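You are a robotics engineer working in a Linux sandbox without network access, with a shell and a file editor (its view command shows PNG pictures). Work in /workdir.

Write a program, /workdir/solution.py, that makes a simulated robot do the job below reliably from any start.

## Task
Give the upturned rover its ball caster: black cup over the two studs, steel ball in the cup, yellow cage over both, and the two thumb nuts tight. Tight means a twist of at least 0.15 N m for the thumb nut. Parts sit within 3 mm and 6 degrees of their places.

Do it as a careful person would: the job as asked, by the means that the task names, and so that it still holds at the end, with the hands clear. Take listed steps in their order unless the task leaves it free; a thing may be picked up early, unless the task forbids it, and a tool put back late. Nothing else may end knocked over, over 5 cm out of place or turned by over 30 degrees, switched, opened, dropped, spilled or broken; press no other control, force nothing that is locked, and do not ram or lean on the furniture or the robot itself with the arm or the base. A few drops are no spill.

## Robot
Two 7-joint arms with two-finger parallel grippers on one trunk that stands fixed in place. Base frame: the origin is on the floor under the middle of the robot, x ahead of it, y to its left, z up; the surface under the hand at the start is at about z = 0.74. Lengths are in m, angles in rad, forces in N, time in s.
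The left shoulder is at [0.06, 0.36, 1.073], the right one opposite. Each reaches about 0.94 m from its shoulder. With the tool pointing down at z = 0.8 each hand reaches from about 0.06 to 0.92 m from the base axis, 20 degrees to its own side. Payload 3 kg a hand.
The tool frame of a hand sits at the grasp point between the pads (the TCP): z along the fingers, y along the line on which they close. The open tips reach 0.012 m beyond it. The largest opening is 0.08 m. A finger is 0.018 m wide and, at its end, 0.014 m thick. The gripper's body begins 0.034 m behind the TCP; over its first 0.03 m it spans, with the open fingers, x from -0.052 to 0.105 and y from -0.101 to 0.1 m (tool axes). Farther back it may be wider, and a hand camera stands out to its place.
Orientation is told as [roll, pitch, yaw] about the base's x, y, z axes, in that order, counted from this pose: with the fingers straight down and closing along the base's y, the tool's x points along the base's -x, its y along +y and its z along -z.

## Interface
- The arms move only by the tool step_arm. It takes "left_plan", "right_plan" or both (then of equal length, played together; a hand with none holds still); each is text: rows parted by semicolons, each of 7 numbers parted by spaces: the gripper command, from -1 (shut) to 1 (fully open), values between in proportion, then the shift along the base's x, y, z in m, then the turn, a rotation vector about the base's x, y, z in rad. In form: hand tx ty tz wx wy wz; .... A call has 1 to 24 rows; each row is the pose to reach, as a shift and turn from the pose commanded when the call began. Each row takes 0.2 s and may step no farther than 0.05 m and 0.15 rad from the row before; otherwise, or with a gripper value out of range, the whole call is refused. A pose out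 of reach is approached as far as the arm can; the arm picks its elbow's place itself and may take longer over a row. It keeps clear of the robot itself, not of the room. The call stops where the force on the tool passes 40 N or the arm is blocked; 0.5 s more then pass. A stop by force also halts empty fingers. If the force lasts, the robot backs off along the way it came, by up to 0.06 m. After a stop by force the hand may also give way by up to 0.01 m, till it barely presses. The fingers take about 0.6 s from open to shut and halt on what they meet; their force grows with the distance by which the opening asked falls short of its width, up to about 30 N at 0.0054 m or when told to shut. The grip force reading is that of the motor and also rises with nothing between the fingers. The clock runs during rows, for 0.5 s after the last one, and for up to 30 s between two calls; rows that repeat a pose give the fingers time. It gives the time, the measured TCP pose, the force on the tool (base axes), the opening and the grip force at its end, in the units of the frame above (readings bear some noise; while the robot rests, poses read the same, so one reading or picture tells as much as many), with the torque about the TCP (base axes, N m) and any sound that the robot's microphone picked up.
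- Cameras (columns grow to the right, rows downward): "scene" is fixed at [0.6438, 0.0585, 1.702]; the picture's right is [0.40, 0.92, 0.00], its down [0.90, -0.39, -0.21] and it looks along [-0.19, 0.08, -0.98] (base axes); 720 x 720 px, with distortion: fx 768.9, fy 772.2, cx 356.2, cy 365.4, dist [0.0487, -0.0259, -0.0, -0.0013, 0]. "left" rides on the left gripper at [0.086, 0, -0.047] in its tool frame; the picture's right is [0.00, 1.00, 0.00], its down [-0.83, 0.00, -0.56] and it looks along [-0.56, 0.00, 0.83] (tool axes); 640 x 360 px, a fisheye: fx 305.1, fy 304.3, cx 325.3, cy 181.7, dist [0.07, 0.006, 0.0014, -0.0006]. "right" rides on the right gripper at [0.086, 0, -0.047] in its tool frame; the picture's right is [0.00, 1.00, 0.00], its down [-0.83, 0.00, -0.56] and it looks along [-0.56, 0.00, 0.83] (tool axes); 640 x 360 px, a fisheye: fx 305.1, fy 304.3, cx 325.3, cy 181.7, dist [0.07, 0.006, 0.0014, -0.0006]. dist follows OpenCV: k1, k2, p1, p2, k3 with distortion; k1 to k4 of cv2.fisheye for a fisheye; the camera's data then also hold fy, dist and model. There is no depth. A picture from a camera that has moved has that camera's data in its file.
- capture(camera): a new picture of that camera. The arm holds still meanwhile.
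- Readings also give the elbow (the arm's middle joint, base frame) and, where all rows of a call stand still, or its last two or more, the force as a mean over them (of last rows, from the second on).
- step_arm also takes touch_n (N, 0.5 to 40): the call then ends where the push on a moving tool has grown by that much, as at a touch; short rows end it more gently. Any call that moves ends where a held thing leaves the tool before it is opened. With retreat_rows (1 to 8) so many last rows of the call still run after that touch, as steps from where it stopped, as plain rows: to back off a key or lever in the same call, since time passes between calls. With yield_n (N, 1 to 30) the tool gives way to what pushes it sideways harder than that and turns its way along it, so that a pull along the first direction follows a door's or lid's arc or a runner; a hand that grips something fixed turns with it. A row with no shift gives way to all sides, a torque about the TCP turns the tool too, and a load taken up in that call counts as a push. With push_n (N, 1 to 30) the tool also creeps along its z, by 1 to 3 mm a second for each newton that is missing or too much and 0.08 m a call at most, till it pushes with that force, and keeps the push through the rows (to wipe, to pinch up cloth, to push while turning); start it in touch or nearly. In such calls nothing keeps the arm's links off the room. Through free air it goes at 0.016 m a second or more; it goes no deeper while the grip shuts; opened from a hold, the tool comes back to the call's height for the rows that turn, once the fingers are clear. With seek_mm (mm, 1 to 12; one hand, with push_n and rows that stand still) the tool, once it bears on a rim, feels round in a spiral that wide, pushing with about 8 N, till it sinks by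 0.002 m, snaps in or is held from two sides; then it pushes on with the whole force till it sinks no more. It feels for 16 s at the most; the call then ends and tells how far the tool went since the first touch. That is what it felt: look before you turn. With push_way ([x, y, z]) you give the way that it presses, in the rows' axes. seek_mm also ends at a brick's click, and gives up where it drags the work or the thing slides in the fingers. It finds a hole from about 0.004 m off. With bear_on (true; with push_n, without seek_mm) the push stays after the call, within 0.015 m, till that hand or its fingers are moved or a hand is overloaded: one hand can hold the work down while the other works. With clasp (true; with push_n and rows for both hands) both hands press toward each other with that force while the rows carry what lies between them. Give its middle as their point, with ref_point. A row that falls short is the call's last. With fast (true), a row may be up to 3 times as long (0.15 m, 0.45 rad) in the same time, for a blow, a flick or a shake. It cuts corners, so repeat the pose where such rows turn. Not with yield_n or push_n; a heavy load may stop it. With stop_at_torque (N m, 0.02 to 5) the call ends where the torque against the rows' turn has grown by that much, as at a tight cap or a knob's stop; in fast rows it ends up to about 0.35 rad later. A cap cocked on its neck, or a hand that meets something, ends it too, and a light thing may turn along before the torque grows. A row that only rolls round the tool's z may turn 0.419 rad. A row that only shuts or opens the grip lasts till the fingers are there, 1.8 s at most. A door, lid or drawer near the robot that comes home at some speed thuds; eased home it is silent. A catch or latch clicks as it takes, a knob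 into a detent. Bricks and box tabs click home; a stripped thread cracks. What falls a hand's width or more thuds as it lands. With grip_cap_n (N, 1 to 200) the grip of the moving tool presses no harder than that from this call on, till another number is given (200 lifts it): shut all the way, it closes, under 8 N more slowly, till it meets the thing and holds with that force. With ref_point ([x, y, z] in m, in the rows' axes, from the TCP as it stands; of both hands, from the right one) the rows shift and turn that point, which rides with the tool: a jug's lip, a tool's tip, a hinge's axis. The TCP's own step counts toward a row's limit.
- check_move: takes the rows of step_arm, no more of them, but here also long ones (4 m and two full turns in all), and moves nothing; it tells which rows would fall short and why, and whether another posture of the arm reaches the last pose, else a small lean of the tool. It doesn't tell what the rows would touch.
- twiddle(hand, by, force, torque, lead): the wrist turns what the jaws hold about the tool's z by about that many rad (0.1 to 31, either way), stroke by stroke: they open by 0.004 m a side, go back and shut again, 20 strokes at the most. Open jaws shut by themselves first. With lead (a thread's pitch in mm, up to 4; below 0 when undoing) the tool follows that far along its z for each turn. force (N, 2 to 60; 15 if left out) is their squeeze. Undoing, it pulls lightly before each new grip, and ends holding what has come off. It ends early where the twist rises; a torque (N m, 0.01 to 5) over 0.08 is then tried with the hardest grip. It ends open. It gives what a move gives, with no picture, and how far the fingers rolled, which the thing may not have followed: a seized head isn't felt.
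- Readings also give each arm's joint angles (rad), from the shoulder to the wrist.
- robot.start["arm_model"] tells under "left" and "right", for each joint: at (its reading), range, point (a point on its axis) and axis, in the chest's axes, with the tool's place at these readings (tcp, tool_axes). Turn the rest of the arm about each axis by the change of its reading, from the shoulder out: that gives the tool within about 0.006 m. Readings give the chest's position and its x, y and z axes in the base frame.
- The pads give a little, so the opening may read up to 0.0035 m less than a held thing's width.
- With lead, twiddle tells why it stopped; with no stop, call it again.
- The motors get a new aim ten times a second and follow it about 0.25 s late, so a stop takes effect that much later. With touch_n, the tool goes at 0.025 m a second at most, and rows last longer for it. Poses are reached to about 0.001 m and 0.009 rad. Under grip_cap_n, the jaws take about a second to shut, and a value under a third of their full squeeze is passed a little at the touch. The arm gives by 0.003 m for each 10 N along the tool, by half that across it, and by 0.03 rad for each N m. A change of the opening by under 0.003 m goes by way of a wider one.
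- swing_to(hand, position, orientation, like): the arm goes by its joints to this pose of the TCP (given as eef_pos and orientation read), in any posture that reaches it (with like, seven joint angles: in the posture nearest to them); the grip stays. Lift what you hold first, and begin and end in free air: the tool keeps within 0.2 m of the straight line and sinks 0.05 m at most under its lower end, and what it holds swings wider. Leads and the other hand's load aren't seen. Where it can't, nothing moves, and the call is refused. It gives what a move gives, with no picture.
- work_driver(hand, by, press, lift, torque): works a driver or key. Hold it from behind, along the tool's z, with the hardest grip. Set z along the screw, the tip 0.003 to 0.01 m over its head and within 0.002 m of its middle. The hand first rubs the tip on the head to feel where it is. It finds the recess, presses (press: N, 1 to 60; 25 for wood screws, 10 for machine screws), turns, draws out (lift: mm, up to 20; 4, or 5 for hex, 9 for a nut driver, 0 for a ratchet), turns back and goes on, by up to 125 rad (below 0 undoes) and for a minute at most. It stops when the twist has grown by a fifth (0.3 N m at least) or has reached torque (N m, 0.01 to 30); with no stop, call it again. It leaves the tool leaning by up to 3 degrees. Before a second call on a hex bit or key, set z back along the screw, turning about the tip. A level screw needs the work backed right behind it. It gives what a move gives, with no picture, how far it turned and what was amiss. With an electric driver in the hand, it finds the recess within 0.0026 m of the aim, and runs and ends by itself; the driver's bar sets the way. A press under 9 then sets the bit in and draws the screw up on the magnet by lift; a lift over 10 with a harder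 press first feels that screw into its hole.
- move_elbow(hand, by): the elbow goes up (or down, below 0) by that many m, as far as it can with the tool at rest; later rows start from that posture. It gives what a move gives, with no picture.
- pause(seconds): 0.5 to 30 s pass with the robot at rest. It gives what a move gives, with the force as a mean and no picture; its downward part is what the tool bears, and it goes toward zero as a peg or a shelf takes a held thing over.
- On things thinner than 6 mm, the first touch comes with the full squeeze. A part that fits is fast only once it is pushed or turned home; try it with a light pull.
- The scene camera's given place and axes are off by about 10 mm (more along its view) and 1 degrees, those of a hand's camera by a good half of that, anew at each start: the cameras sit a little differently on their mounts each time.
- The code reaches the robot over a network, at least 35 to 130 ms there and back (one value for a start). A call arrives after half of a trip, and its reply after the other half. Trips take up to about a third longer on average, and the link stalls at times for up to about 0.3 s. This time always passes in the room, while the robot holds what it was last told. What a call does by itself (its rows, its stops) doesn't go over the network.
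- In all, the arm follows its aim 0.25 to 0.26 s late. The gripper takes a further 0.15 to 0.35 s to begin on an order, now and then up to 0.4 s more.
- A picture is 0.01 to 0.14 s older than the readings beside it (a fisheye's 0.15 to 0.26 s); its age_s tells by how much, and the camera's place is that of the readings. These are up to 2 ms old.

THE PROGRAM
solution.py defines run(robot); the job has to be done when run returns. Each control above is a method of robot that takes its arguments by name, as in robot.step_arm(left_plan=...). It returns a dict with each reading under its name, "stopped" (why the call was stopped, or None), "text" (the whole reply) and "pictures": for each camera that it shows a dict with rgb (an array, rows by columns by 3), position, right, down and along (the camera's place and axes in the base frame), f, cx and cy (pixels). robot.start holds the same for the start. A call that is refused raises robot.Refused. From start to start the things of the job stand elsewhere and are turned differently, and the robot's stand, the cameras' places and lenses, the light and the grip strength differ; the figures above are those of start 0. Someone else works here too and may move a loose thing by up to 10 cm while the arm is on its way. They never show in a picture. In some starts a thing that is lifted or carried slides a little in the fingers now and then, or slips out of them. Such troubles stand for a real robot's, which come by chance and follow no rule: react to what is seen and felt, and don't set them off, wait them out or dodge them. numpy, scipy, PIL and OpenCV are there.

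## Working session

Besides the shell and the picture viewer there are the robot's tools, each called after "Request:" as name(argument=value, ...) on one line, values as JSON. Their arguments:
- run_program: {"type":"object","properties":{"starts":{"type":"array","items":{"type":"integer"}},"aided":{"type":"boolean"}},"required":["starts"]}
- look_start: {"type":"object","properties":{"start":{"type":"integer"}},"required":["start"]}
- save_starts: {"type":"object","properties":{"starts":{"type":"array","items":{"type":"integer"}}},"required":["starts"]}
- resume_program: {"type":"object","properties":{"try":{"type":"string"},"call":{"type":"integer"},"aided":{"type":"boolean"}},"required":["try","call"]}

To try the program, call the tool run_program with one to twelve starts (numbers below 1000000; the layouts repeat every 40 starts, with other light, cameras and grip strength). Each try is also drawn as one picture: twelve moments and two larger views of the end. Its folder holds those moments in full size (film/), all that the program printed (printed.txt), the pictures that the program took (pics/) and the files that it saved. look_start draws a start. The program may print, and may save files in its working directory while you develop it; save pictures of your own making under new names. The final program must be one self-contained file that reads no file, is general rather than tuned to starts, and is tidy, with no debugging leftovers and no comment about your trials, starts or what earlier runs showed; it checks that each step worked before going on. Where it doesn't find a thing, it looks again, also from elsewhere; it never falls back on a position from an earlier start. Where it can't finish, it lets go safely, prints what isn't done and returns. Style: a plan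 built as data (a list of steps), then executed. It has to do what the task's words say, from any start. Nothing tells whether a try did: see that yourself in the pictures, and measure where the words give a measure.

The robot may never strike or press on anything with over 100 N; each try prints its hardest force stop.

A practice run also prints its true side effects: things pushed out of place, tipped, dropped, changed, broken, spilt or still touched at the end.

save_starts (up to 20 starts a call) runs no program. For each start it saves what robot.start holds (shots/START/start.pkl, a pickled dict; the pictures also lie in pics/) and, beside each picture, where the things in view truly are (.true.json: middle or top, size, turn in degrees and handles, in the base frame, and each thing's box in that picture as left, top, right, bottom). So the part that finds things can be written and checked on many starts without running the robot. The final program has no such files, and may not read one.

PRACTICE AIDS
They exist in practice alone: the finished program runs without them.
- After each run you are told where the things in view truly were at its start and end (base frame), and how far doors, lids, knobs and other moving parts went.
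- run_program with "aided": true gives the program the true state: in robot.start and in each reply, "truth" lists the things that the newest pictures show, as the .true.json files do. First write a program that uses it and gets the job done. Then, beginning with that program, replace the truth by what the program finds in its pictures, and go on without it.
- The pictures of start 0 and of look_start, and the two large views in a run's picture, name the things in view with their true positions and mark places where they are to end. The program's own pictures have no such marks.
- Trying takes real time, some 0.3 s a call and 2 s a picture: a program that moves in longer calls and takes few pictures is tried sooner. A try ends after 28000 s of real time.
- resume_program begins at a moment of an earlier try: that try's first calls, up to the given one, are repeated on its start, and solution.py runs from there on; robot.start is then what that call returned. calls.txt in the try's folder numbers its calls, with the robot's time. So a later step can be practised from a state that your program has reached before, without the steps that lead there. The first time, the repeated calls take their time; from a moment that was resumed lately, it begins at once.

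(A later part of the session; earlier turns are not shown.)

Request:
run_program(starts=[0,1,5,6], aided=true)

```text
start 0: the program ran to its end; ended at 398 s after 265 calls; force stops 0; side effects: none; picture: runs/012_start0/film.png
truly, at the start (base frame, m): upturned rover middle [0.606, 0.011, 0.787], turned -80.0 degrees; caster cup middle [0.638, 0.35, 0.757], turned -90.0 degrees; steel ball middle [0.719, 0.167, 0.753], turned -4.0 degrees; caster cage middle [0.548, 0.35, 0.763], turned -90.0 degrees; thumb nut middle [0.483, 0.36, 0.746], turned -106.0 degrees; thumb nut middle [0.524, 0.154, 0.746], turned -86.0 degrees; caster parts board middle [0.59, 0.31, 0.745], turned -90.0 degrees; model wheel middle [0.794, -0.05, 0.755], turned -58.0 degrees; nine-hole beam middle [0.76, -0.21, 0.745], turned -28.0 degrees; wheels tray middle [0.82, -0.05, 0.76], turned -90.0 degrees; model wheel middle [0.846, -0.11, 0.755], turned -62.0 degrees
truly, at the end (base frame, m): upturned rover middle [0.603, 0.012, 0.787], turned -80.0 degrees; caster cup middle [0.549, 0.001, 0.802], turned -80.0 degrees; steel ball middle [0.549, 0.001, 0.822], turned 7.0 degrees; caster cage middle [0.548, 0.002, 0.814], turned -80.0 degrees; thumb nut middle [0.479, 0.358, 0.746], turned -108.0 degrees; thumb nut middle [0.539, 0.053, 0.814], turned -78.0 degrees; caster parts board middle [0.59, 0.31, 0.745], turned -90.0 degrees
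truly, parts that move: main mouse second button slides from 0 (shut) to 1 (open) mm: -0 at the start, -0 to -0 on the way, -0 at the end
 along as the tool got"]
      fit examine/recognise nut ['352l'] sup 0.96 at [0.4803 0.3575 0.7416] yaw -0.003 sl 0.000 moved [-0.2 -0.1 -0.9] err [ 0.3 -0.5  1.6]
    grasp #236 nut left cost 3.8 crowd 3.8 yaw -0.00 lean -0.00 direct True
      fit fetch/pick nut ['352l', '358l'] sup 0.84 at [0.4805 0.3576 0.7403] yaw -0.003 sl 0.000 moved [ 0.2  0.1 -1.3] err [ 0.5 -0.4  0.3]
      fit line_up/measure_grip nut ['368l'] sup 0.45 at [0.5394 0.0537 0.8655] yaw -1.382 sl 0.003 moved [-0.   0.4 -0.6] err [ 0.4 -0.3 -0.5]
      fit line_up/rover_is_in_place rover ['368l'] sup 0.89 at [0.5487 0.0018 0.79  ] yaw -1.388 sl 0.000 moved [-0.1  0.1 -0. ] err [ 0.8 -0.5 -0. ]
     #248 t=371.0 ["stopped in row 10 (left hand): the force on the tool changed by as much as was asked; the commanded pose now lies on the row's line, as far along as the tool got"]
  the first nut stopped 12.8 mm from its seat; lining it up again
      fit line_up/measure_grip nut ['373l'] sup 0.32 at [0.5392 0.0531 0.8664] yaw -1.390 sl 0.003 moved [0.1 0.2 0.1] err [ 0.2  0.1 -0.6]
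      fit line_up/rover_is_in_place rover ['373l'] sup 0.88 at [0.5489 0.0017 0.79  ] yaw -1.387 sl 0.000 moved [ 0.2 -0.1 -0. ] err [ 1.  -0.6 -0. ]
     #252 t=376.1 ["stopped in row 10 (left hand): the force on the tool changed by as much as was asked; the commanded pose now lies on the row's line, as far along as the tool got"]
  the first nut stopped 13.0 mm from its seat; lining it up again
      fit line_up/measure_grip nut ['378l'] sup 0.29 at [0.5387 0.052  0.8666] yaw -1.385 sl 0.002 moved [ 0.  -0.1  0.2] err [-0.3 -0.  -0.4]
      fit line_up/rover_is_in_place rover ['378l'] sup 0.88 at [0.5486 0.0017 0.79  ] yaw -1.387 sl 0.000 moved [-0.2 -0.  -0. ] err [ 0.8 -0.6 -0. ]
     #256 t=381.1 ["stopped in row 10 (left hand): the force on the tool changed by as much as was asked; the commanded pose now lies on the row's line, as far along as the tool got"]
  the first nut stopped 13.1 mm from its seat; lining it up again
  the first nut does not go down to its seat
== #257 t=382.1
let go
     #261 t=392.2 ["stopped in row 7 (left hand): the force on the tool changed by as much as was asked; the commanded pose now lies on the row's line, as far along as the tool got"]
== #264 t=395.8
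leave the rover where it stood
== #264 t=395.8
take the hands away
Not done: put the first nut on its stud; tighten the first nut; put the second nut on its stud; tighten the second nut
end 265 397.8
.
.
.
.
.
.
.
.
.
.
.
.

start 1: the program ran to its end; ended at 164 s after 114 calls; force stops 0; side effects: none; picture: runs/012_start1/film.png
truly, at the start (base frame, m): upturned rover middle [0.653, -0.093, 0.787], turned -93.0 degrees; caster cup middle [0.705, 0.344, 0.757], turned -88.0 degrees; steel ball middle [0.662, 0.205, 0.758], turned -69.0 degrees; caster cage middle [0.615, 0.342, 0.763], turned -88.0 degrees; thumb nut middle [0.53, 0.355, 0.746], turned -179.0 degrees; thumb nut middle [0.754, 0.111, 0.746], turned 133.0 degrees; caster parts board middle [0.658, 0.303, 0.745], turned -88.0 degrees; nine-hole beam middle [0.81, -0.21, 0.745], turned -28.0 degrees; memory stick middle [0.784, 0.484, 0.744], turned -70.0 degrees
truly, at the end (base frame, m): upturned rover middle [0.653, -0.093, 0.787], turned -93.0 degrees; caster cup middle [0.598, -0.09, 0.802], turned -93.0 degrees; steel ball middle [0.662, 0.205, 0.758], turned -69.0 degrees; caster cage middle [0.615, 0.342, 0.763], turned -88.0 degrees; thumb nut middle [0.53, 0.355, 0.746], turned -179.0 degrees; thumb nut middle [0.754, 0.111, 0.746], turned 133.0 degrees
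ed [ 7.6 -3.5 -4.2] err [ 4.3 -4.8 -6.2]
  the ball is not where it was
      fit examine/recognise ball ['104l'] sup 0.30 at [0.6656 0.1987 0.7417] yaw -0.000 sl 0.000 moved [ 0.2 -4.2 -0.8] err [ 3.6 -6.3 -3.3]
      fit ground/recognise cage ['104l'] sup 0.96 at [0.6149 0.3428 0.7443] yaw 1.599 sl 0.000 moved [ 0.1 -0.7  1.8] err [-0.1  0.8 -0.7]
    grasp #76 ball left cost 1.8 crowd 1.6 yaw 1.05 lean -0.00 direct True
      fit fetch/pick ball ['104l', '113l'] sup 0.16 at [0.6669 0.1959 0.7382] yaw -0.000 sl 0.000 moved [ 1.3 -2.8 -3.5] err [ 4.9 -9.1 -6.8]
  the ball is not where it was
      fit examine/recognise ball ['120l'] sup 0.40 at [0.6572 0.207  0.7437] yaw -0.000 sl 0.000 moved [-6.   2.5  1.2] err [-4.8  2.  -1.3]
      fit ground/recognise cage ['120l'] sup 0.91 at [0.6147 0.3429 0.7444] yaw 1.598 sl 0.000 moved [ 0.3 -0.6  1.9] err [-0.3  0.9 -0.6]
    grasp #86 ball left cost 0.7 crowd 0.6 yaw -1.05 lean -0.00 direct True
      fit fetch/pick ball ['120l', '128l'] sup 0.42 at [0.6655 0.1996 0.7371] yaw -0.000 sl 0.000 moved [ 8.3 -7.4 -6.6] err [ 3.5 -5.4 -7.9]
  the ball is not where it was
      fit examine/recognise ball ['135l'] sup 0.44 at [0.6581 0.2057 0.7424] yaw -0.000 sl 0.000 moved [-5.3  1.5 -0.1] err [-3.9  0.7 -2.6]
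      fit ground/recognise cage ['135l'] sup 0.93 at [0.6147 0.3428 0.7442] yaw 1.599 sl 0.000 moved [ 0.2 -0.6  1.7] err [-0.3  0.8 -0.8]
    grasp #96 ball left cost 1.0 crowd 0.9 yaw -0.79 lean -0.00 direct True
      fit fetch/pick ball ['135l', '142l'] sup 0.06 at [0.6681 0.1998 0.7356] yaw -0.000 sl 0.000 moved [ 9.9 -5.9 -6.9] err [ 6.1 -5.2 -9.4]
  the ball is not where it was
      fit examine/recognise ball ['149l'] sup 0.36 at [0.6662 0.1987 0.7417] yaw -0.000 sl 0.000 moved [ 1.8 -4.9 -0.8] err [ 4.2 -6.3 -3.3]
      fit ground/recognise cage ['149l'] sup 0.97 at [0.615  0.3427 0.7444] yaw 1.599 sl 0.000 moved [ 0.2 -0.8  1.9] err [-0.   0.7 -0.6]
    grasp #106 ball left cost 1.8 crowd 1.6 yaw 1.05 lean -0.00 direct True
      fit fetch/pick ball ['149l', '157l'] sup 0.24 at [0.6674 0.197  0.7364] yaw -0.000 sl 0.000 moved [ 1.2 -1.7 -5.2] err [ 5.4 -8.  -8.6]
  the ball is not where it was
== #110 t=157.9
let go
== #113 t=161.3
leave the rover where it stood
== #113 t=161.3
take the hands away
Not done: put the ball in the cup; put the cage over both; put the first nut on its stud; tighten the first nut; put the second nut on its stud; tighten the second nut
end 114 164.4
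.
.
.
.
.
.
.
.
.
.
.
.

start 5: the program crashed; ended at 52 s after 34 calls; force stops 0; side effects: none; picture: runs/012_start5/film.png
truly, at the start (base frame, m): upturned rover middle [0.668, -0.159, 0.787], turned 85.0 degrees; caster cup middle [0.688, 0.25, 0.757], turned -90.0 degrees; steel ball middle [0.691, 0.014, 0.753], turned -169.0 degrees; caster cage middle [0.598, 0.25, 0.763], turned -90.0 degrees; thumb nut middle [0.76, 0.236, 0.746], turned 138.0 degrees; thumb nut middle [0.52, 0.314, 0.746], turned -19.0 degrees; caster parts board middle [0.64, 0.21, 0.745], turned -90.0 degrees; eject button middle [0.791, 0.521, 1.014], slid to -0.0 (shut 0.0, open 0.002); fifteen-hole beam middle [0.828, 0.284, 0.749], turned -88.0 degrees; memory stick middle [0.784, 0.384, 0.744], turned -70.0 degrees; eleven-hole beam middle [0.856, 0.29, 0.749], turned -91.0 degrees; forty-tooth gear middle [0.83, 0.129, 0.747], turned -126.0 degrees; beams tray middle [0.87, 0.29, 0.76], turned -90.0 degrees; thirteen-hole beam middle [0.884, 0.299, 0.749], turned -91.0 degrees; nine-hole beam middle [0.81, -0.31, 0.745], turned -28.0 degrees; twenty-four-tooth gear middle [0.83, 0.07, 0.747], turned -50.0 degrees
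truly, at the end (base frame, m): upturned rover middle [0.668, -0.159, 0.787], turned 85.0 degrees; caster cup middle [0.688, 0.25, 0.757], turned -90.0 degrees; steel ball middle [0.691, 0.014, 0.753], turned -169.0 degrees; caster cage middle [0.598, 0.25, 0.763], turned -90.0 degrees; thumb nut middle [0.76, 0.236, 0.746], turned 138.0 degrees; thumb nut middle [0.52, 0.314, 0.746], turned -19.0 degrees; caster parts board middle [0.64, 0.21, 0.745], turned -90.0 degrees; fifteen-hole beam middle [0.828, 0.284, 0.749], turned -88.0 degrees; eleven-hole beam middle [0.856, 0.29, 0.749], turned -91.0 degrees; memory stick middle [0.784, 0.384, 0.744], turned -70.0 degrees; forty-tooth gear middle [0.83, 0.129, 0.747], turned -126.0 degrees; beams tray middle [0.87, 0.29, 0.76], turned -90.0 degrees; thirteen-hole beam middle [0.884, 0.299, 0.749], turned -91.0 degrees; twenty-four-tooth gear middle [0.83, 0.07, 0.747], turned -50.0 degrees; seven-hole beam middle [0.912, 0.292, 0.749], turned -93.0 degrees; twenty-tooth gear middle [0.89, 0.129, 0.747], turned -111.0 degrees
truly, parts that move: eject button slides from 0 (shut) to 2 (open) mm: -0 at the start, -0 to -0 on the way, -0 at the end
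aw 1.573 sl 0.005 moved [-1.8  0.2  4.9] err [-3.4  6.9  2.4]
      fit calibrate/recognise cage ['048l'] sup 0.99 at [0.6021 0.2556 0.7491] yaw 1.571 sl 0.007 moved [-1.1  1.2  6.6] err [4.1 5.6 4.1]
      fit take_up/calibrate cage ['036l', '040l', '044l', '048l'] sup 0.78 at [0.5977 0.2497 0.7453] yaw 1.567 sl 0.000 moved [-4.4 -5.8  2.8] err [-0.3 -0.3  0.3] mount [-0.0047  0.0028  0.0049 -0.0011 -0.0064  0.0027]
      fit examine/recognise cup ['051l'] sup 0.97 at [0.6877 0.2496 0.7454] yaw 1.568 sl 0.000 moved [-0.7  0.1  2.9] err [-0.3 -0.4  0.4]
      fit ground/recognise ball ['051l'] sup 0.24 at [0.6997 0.0012 0.7426] yaw 0.000 sl 0.000 moved [ 8.9 -8.4  0.1] err [  8.7 -12.8   2.6]
      fit ground/recognise cage ['051l'] sup 1.00 at [0.5977 0.25   0.7451] yaw 1.567 sl 0.000 moved [0.5 0.1 2.6] err [-0.3 -0.   0.1]
      fit ground/recognise nut ['051l'] sup 0.78 at [0.7596 0.2359 0.7415] yaw 0.000 sl 0.000 moved [ 0.  -0.1 -1. ] err [-0.4 -0.1  1.5]
end 34 51.9
.
.
.
.
.
.
.
.
.
.
.
.

Traceback (most recent call last):
  File "solution.py", line 1689, in run
    try: _run(_spy)
         ~~~~^^^^^^
  File "solution.py", line 1618, in run
    while plan and carry_out(bench, plan[0]):
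                   ~~~~~~~~~^^^^^^^^^^^^^^^^
  File "solution.py", line 1683, in carry_out
    print(f'== #{_spy.n} t={_spy.t}'); return _co(bench,step)
                                              ~~~^^^^^^^^^^^^
  File "solution.py", line 1608, in carry_out
    step.action(bench, *step.arguments)
    ~~~~~~~~~~~^^^^^^^^^^^^^^^^^^^^^^^^
  File "solution.py", line 1451, in install
    hand = fetch(bench, name)
  File "solution.py", line 1253, in fetch
    grasp = best_grasp(part, bench.hands, placers, surroundings, failed)
  File "solution.py", line 1672, in best_grasp
    g=_bg(part,hands,placers,surroundings,*a,**kw)
  File "solution.py", line 906, in best_grasp
    cost = surroundings.crowding(pose) + 2.5 * abs(lean)
           ~~~~~~~~~~~~~~~~~~~~~^^^^^^
  File "solution.py", line 883, in crowding
    if flat_distance(other.position, pose.origin) < 0.33])
                     ^^^^^^^^^^^^^^
  File "solution.py", line 189, in position
    return self.pose.origin
           ^^^^^^^^^^^^^^^^
AttributeError: 'NoneType' object has no attribute 'origin'

start 6: the program crashed; ended at 74 s after 52 calls; force stops 0; side effects: none; picture: runs/012_start6/film.png
truly, at the start (base frame, m): upturned rover middle [0.807, -0.08, 0.787], turned 8.0 degrees; caster cup middle [0.836, 0.307, 0.757], turned -91.0 degrees; steel ball middle [0.744, 0.073, 0.753], turned 114.0 degrees; caster cage middle [0.746, 0.309, 0.763], turned -91.0 degrees; thumb nut middle [0.915, 0.296, 0.746], turned -133.0 degrees; thumb nut middle [0.734, 0.206, 0.751], turned 18.0 degrees; caster parts board middle [0.787, 0.268, 0.745], turned -91.0 degrees
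truly, at the end (base frame, m): upturned rover middle [0.75, -0.097, 0.787], turned 9.0 degrees; caster cup middle [0.836, 0.307, 0.757], turned -91.0 degrees; steel ball middle [0.744, 0.073, 0.753], turned 114.0 degrees; caster cage middle [0.746, 0.309, 0.763], turned -91.0 degrees; thumb nut middle [0.915, 0.296, 0.746], turned -133.0 degrees; thumb nut middle [0.734, 0.206, 0.751], turned 18.0 degrees; caster parts board middle [0.787, 0.268, 0.745], turned -91.0 degrees
truly, parts that move: main mouse second button slides from 0 (shut) to 1 (open) mm: -0 at the start, -0 to -0 on the way, -0 at the end
 yaw -0.000 sl 0.000 moved [-0.5  4.  -2.2] err [ 1.1 -1.   0.3]
      fit ground/recognise cage ['070l'] sup 1.00 at [0.7458 0.3083 0.7445] yaw 1.551 sl 0.000 moved [-0.8  0.1  2. ] err [-0.2 -0.7 -0.5]
      fit ground/recognise nut ['070l'] sup 0.80 at [0.9148 0.2961 0.7399] yaw -0.000 sl 0.000 moved [ 2.6 -0.4 -2.6] err [-0.2  0.1 -0.1]
    grasp #49 cup left cost 4.3 crowd 0.0 yaw -1.59 lean -0.00 direct False
      fit ground/recognise ball ['074l'] sup 0.18 at [0.7565 0.0662 0.7425] yaw -0.000 sl 0.000 moved [11.1 -6.1  0. ] err [12.5 -6.8  2.5]
      fit ground/recognise cage ['074l'] sup 0.94 at [0.7475 0.3126 0.7414] yaw 1.547 sl 0.000 moved [ 1.6  1.9 -1.1] err [ 1.5  3.6 -3.6]
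      fit ground/recognise nut ['074l'] sup 0.78 at [0.7361 0.2079 0.7413] yaw -0.000 sl 0.000 moved [ 0.9  0.3 -1.2] err [ 2.1  1.9 -3.7]
end 52 74.2
.
.
.
.
.
.
.
.
.
.
.
.

Traceback (most recent call last):
  File "solution.py", line 1689, in run
    try: _run(_spy)
         ~~~~^^^^^^
  File "solution.py", line 1618, in run
    while plan and carry_out(bench, plan[0]):
                   ~~~~~~~~~^^^^^^^^^^^^^^^^
  File "solution.py", line 1683, in carry_out
    print(f'== #{_spy.n} t={_spy.t}'); return _co(bench,step)
                                              ~~~^^^^^^^^^^^^
  File "solution.py", line 1608, in carry_out
    step.action(bench, *step.arguments)
    ~~~~~~~~~~~^^^^^^^^^^^^^^^^^^^^^^^^
  File "solution.py", line 1451, in install
    hand = fetch(bench, name)
  File "solution.py", line 1263, in fetch
    rest = plan_relay(bench, part, grasp, receiver)
  File "solution.py", line 1288, in plan_relay
    rest = best_set_down(part, grasp, receiver, surroundings)
  File "solution.py", line 1677, in best_set_down
    p=_sd(*a); print('    set down at',p and p.origin); return p
  File "solution.py", line 951, in best_set_down
    options = [(surroundings.crowding(pose) + awkwardness(grasp.hand, pose), pose)
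                ~~~~~~~~~~~~~~~~~~~~~^^^^^^
  File "solution.py", line 883, in crowding
    if flat_distance(other.position, pose.origin) < 0.33])
                     ^^^^^^^^^^^^^^
  File "solution.py", line 189, in position
    return self.pose.origin
           ^^^^^^^^^^^^^^^^
AttributeError: 'NoneType' object has no attribute 'origin'
```

```bash
cd /workdir; wc -l dev/src/*.py; grep -v '^\.$' runs/012_start0/printed.txt | grep -v 'ground/recognise' | cut -c1-190 | head -75
```

```text
  201 dev/src/a_head.py
  281 dev/src/b_vision.py
  196 dev/src/c_find.py
  162 dev/src/d_hand.py
  148 dev/src/e_choose.py
  638 dev/src/f_job.py
 1626 total
== #0 t=0
find the rover and the parts
      fit calibrate/recognise cage ['010l'] sup 1.00 at [0.554  0.3475 0.7486] yaw 1.566 sl 0.012 moved [-0.9  0.3  6.1] err [ 6.  -2.5  3.6]
      fit calibrate/recognise cage ['013l'] sup 0.98 at [0.5522 0.3536 0.7495] yaw 1.564 sl 0.013 moved [-1.1 -1.7  7. ] err [4.2 3.6 4.5]
      fit calibrate/recognise cage ['017l'] sup 0.70 at [0.5531 0.3483 0.7502] yaw 1.561 sl 0.014 moved [-2.8  0.9  7.7] err [ 5.1 -1.7  5.2]
      fit calibrate/recognise cage ['021l'] sup 0.99 at [0.5501 0.3441 0.7496] yaw 1.564 sl 0.017 moved [-1.   1.1  7.1] err [ 2.1 -5.9  4.6]
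      fit take_up/calibrate cage ['010l', '013l', '017l', '021l'] sup 0.76 at [0.5484 0.3494 0.7451] yaw 1.575 sl 0.000 moved [-1.7  5.3  2.6] err [ 0.4 -0.6  0.1] mount [-0.0022 -0.0082  0.
      fit examine/recognise rover ['025l'] sup 0.83 at [0.5511 0.0001 0.79  ] yaw -1.385 sl 0.000 moved [ 1.  -0.3  0. ] err [ 0.3 -1.2  0. ]
== #19 t=25.7
put the cup over the studs
      fit examine/recognise cup ['030l'] sup 0.96 at [0.6385 0.3494 0.7452] yaw 1.574 sl 0.000 moved [ 0.4 -0.4  2.7] err [ 0.5 -0.6  0.2]
    grasp #23 cup left cost 0.2 crowd 0.0 yaw -1.57 lean -0.00 direct True
      fit fetch/pick cup ['030l', '039l'] sup 0.02 at [0.6384 0.3494 0.7456] yaw 1.574 sl 0.000 moved [-0.1 -0.   0.4] err [37.4 65.4  0.6]
  the cup is not where it was
      fit examine/recognise cup ['047l'] sup 0.97 at [0.6022 0.2832 0.745 ] yaw 1.568 sl 0.000 moved [-0.3  1.2  2.5] err [ 1.2 -0.8  0. ]
      fit examine/recognise cup ['049l'] sup 0.95 at [0.6019 0.2835 0.7451] yaw 1.566 sl 0.000 moved [-0.3  0.4  2.6] err [ 0.9 -0.5  0.1]
    grasp #36 cup left cost 1.6 crowd 0.0 yaw -1.05 lean -0.00 direct True
      fit fetch/pick cup ['049l', '057l'] sup 0.89 at [0.6018 0.2832 0.7451] yaw 1.566 sl 0.000 moved [-0.2 -0.3  0. ] err [ 0.8 -0.8  0.1]
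      fit line_up/measure_grip cup ['066l'] sup 0.83 at [ 0.5523 -0.002   0.8592] yaw 1.756 sl 0.004 moved [ 0.4 -0.8 -0.4] err [ 1.3 -2.   0.2]
      fit line_up/rover_is_in_place rover ['066l'] sup 0.86 at [0.5509 0.0003 0.79  ] yaw -1.385 sl 0.000 moved [-0.2  0.2  0. ] err [ 0.  -0.9  0. ]
     #52 t=73.1 ["stopped in row 3 (left hand): the force on the tool changed by as much as was asked; the commanded pose now lies on the row's line, as far along as the tool got"]
     #53 t=91.3 ['the left tool went since the first touch: [-0.0029, 0.0016, 0.0]', 'stopped in row 2 (left hand): it sank and bears again, or is held from two sides; the commanded pose is 
      fit check_fitted/rover_is_in_place rover ['094l'] sup 0.79 at [0.5484 0.0019 0.79  ] yaw -1.388 sl 0.000 moved [-2.5  1.6  0. ] err [ 0.5 -0.4  0. ]
      fit install/check_fitted cup ['094l'] sup 0.79 at [0.5473 0.0021 0.7903] yaw -1.389 sl 0.011 moved [-1.1  0.2  0.3] err [0.3 0.1 0.3]
== #57 t=94.7
put the ball in the cup
      fit examine/recognise ball ['097l'] sup 1.00 at [0.7188 0.1666 0.742 ] yaw -0.000 sl 0.000 moved [ 2.6  0.2 -0.5] err [-0.2 -0.4  2. ]
      fit fetch/rover_is_in_place rover ['097l'] sup 0.78 at [0.5507 0.0019 0.79  ] yaw -1.387 sl 0.000 moved [ 2.3 -0.  -0. ] err [ 2.8 -0.4  0. ]
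    grasp #60 ball left cost 4.4 crowd 4.4 yaw -0.00 lean -0.00 direct True
      fit fetch/pick ball ['097l', '104l'] sup 0.94 at [0.719  0.1665 0.741 ] yaw 0.000 sl 0.000 moved [ 0.2 -0.1 -1. ] err [-0.  -0.5  1. ]
      fit line_up/measure_grip ball ['113l'] sup 0.88 at [0.5503 0.0014 0.8622] yaw 0.188 sl 0.002 moved [ 0.  -0.3 -0.1] err [ 0.3 -0.6  1.2]
      fit line_up/rover_is_in_place rover ['113l'] sup 0.79 at [0.5488 0.0016 0.79  ] yaw -1.388 sl 0.000 moved [-1.9 -0.3 -0. ] err [ 1.  -0.7  0. ]
     #74 t=118.1 ["stopped in row 2 (left hand): the force on the tool changed by as much as was asked; the commanded pose now lies on the row's line, as far along as the tool got"]
      fit check_fitted/rover_is_in_place rover ['121l'] sup 0.81 at [0.5487 0.0015 0.79  ] yaw -1.388 sl 0.000 moved [-0.1 -0.1 -0. ] err [ 0.8 -0.8  0. ]
      fit install/check_fitted ball ['121l'] sup 0.40 at [0.5485 0.0008 0.8097] yaw -1.388 sl 0.000 moved [-0.2 -0.7 -0. ] err [-0.5 -0.2  0.7]
== #78 t=121.6
put the cage over both
      fit examine/recognise cage ['125l'] sup 1.00 at [0.5484 0.3496 0.7447] yaw 1.576 sl 0.000 moved [-0.3 -0.1  2.2] err [ 0.4 -0.4 -0.3]
    grasp #81 cage left cost 0.2 crowd 0.0 yaw -1.57 lean -0.00 direct True
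      fit fetch/pick cage ['125l', '134l'] sup 0.91 at [0.5483 0.3495 0.7445] yaw 1.577 sl 0.000 moved [-0.1 -0.1 -0.2] err [ 0.3 -0.5 -0.5]
      fit line_up/measure_grip cage ['143l'] sup 0.99 at [0.5488 0.0019 0.8582] yaw 1.755 sl 0.009 moved [ 0.4 -0.3  0.4] err [ 0.8 -0.1  0.2]
      fit line_up/rover_is_in_place rover ['143l'] sup 0.82 at [0.5485 0.0016 0.79  ] yaw -1.388 sl 0.000 moved [-0.2  0.1 -0. ] err [ 0.6 -0.7 -0. ]
     #99 t=152.8 ["stopped in row 6 (left hand): the force on the tool changed by as much as was asked; the commanded pose now lies on the row's line, as far along as the tool got"]
      fit check_fitted/rover_is_in_place rover ['156l'] sup 0.85 at [0.5484 0.0017 0.79  ] yaw -1.388 sl 0.000 moved [-0.1  0.1 -0. ] err [ 0.6 -0.6 -0. ]
      fit install/check_fitted cage ['156l'] sup 0.87 at [0.5481 0.0018 0.7965] yaw -1.388 sl 0.008 moved [-0.3  0.1  0.4] err [ 0.1 -0.2  0.5]
== #103 t=156.0
put the first nut on its stud
      fit examine/recognise nut ['159l'] sup 0.96 at [0.5245 0.1535 0.742 ] yaw -0.000 sl 0.000 moved [ 0.1  0.2 -0.5] err [ 0.5 -0.5  2. ]
      fit fetch/rover_is_in_place rover ['159l'] sup 0.93 at [0.5491 0.0019 0.79  ] yaw -1.389 sl 0.000 moved [ 0.6  0.2 -0. ] err [ 1.2 -0.4 -0. ]
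    grasp #106 nut left cost 3.6 crowd 3.4 yaw -1.57 lean -0.00 direct True
      fit fetch/pick nut ['159l', '168l'] sup 0.82 at [0.5245 0.1535 0.74  ] yaw 0.000 sl 0.000 moved [ 0.  -0.1 -1.9] err [ 0.5 -0.5  0. ]
      fit line_up/measure_grip nut ['176l'] sup 0.41 at [0.5407 0.0536 0.8669] yaw -1.386 sl 0.001 moved [-0.  0. -0.] err [-0.3 -0.4 -0.1]
      fit line_up/rover_is_in_place rover ['176l'] sup 0.92 at [0.5488 0.0015 0.79  ] yaw -1.388 sl 0.000 moved [-0.3 -0.4 -0. ] err [ 1.  -0.7 -0. ]
     #124 t=185.1 ["stopped in row 4 (left hand): the force on the tool changed by as much as was asked; the commanded pose now lies on the row's line, as far along as the tool got"]
      fit check_fitted/rover_is_in_place rover ['188l'] sup 0.95 at [0.5488 0.0015 0.79  ] yaw -1.388 sl 0.000 moved [-0. -0. -0.] err [ 0.9 -0.8 -0. ]
      fit install/check_fitted nut ['188l'] sup 0.28 at [0.5393 0.0525 0.8075] yaw -1.388 sl 0.000 moved [ 0.  -0.2 -0. ] err [ 0.3 -0.5 -0.5]
  the first nut does not show in its place
      fit examine/recognise nut ['195l'] sup 0.84 at [0.4833 0.3598 0.7417] yaw -0.000 sl 0.000 moved [-0.3 -0.1 -0.8] err [ 0.3 -0.2  1.7]
    grasp #133 nut left cost 5.6 crowd 5.4 yaw -1.57 lean -0.00 direct True
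      fit fetch/pick nut ['195l', '204l'] sup 0.71 at [0.4833 0.3599 0.74  ] yaw -0.000 sl 0.000 moved [ 0.   0.  -1.7] err [ 0.3 -0.1  0. ]
     #139 t=207.1 ["stopped in row 8 (left hand): the force on the tool changed by as much as was asked; the commanded pose now lies on the row's line, as far along as the tool got"]
  the hand touched something beside the nut; choosing another grasp
      fit examine/recognise nut ['213l'] sup 0.81 at [0.4833 0.3599 0.7416] yaw -1.571 sl 0.000 moved [-0.2 -0.1 -0.9] err [ 0.3 -0.1  1.6]
    grasp #143 nut left cost 5.4 crowd 5.4 yaw -0.00 lean -0.00 direct True
      fit fetch/pick nut ['213l', '219l'] sup 0.82 at [0.4835 0.3599 0.7402] yaw -1.571 sl 0.000 moved [ 0.1  0.  -1.4] err [ 0.5 -0.1  0.2]
      fit line_up/measure_grip nut ['228l'] sup 0.51 at [0.5384 0.0539 0.8659] yaw -1.384 sl 0.003 moved [-0.2  0.8 -0.6] err [ 0.4 -0.1 -0.1]
      fit line_up/rover_is_in_place rover ['228l'] sup 0.89 at [0.549  0.0017 0.79  ] yaw -1.388 sl 0.000 moved [ 0.2  0.2 -0. ] err [ 1.1 -0.6 -0. ]
     #155 t=231.8 ["stopped in row 10 (left hand): the force on the tool changed by as much as was asked; the commanded pose now lies on the row's line, as far along as the tool got"]
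  the first nut stopped 13.1 mm from its seat; lining it up again
      fit line_up/measure_grip nut ['233l'] sup 0.41 at [0.5393 0.0526 0.8653] yaw -1.393 sl 0.007 moved [-0.1  0.3  0.2] err [-0.7  0.6 -0.7]
      fit line_up/rover_is_in_place rover ['233l'] sup 0.90 at [0.5488 0.0016 0.79  ] yaw -1.388 sl 0.000 moved [-0.2 -0.1 -0. ] err [ 0.9 -0.7 -0. ]
     #159 t=236.8 ["stopped in row 10 (left hand): the force on the tool changed by as much as was asked; the commanded pose now lies on the row's line, as far along as the tool got"]
  the first nut stopped 13.3 mm from its seat; lining it up again
      fit line_up/measure_grip nut ['238l'] sup 0.61 at [0.5389 0.0526 0.8651] yaw -1.393 sl 0.002 moved [-0.1  0.2  0.3] err [-0.1  0.6  0.1]
      fit line_up/rover_is_in_place rover ['238l'] sup 0.90 at [0.5486 0.0016 0.79  ] yaw -1.387 sl 0.000 moved [-0.1  0.  -0. ] err [ 0.8 -0.6 -0. ]
```

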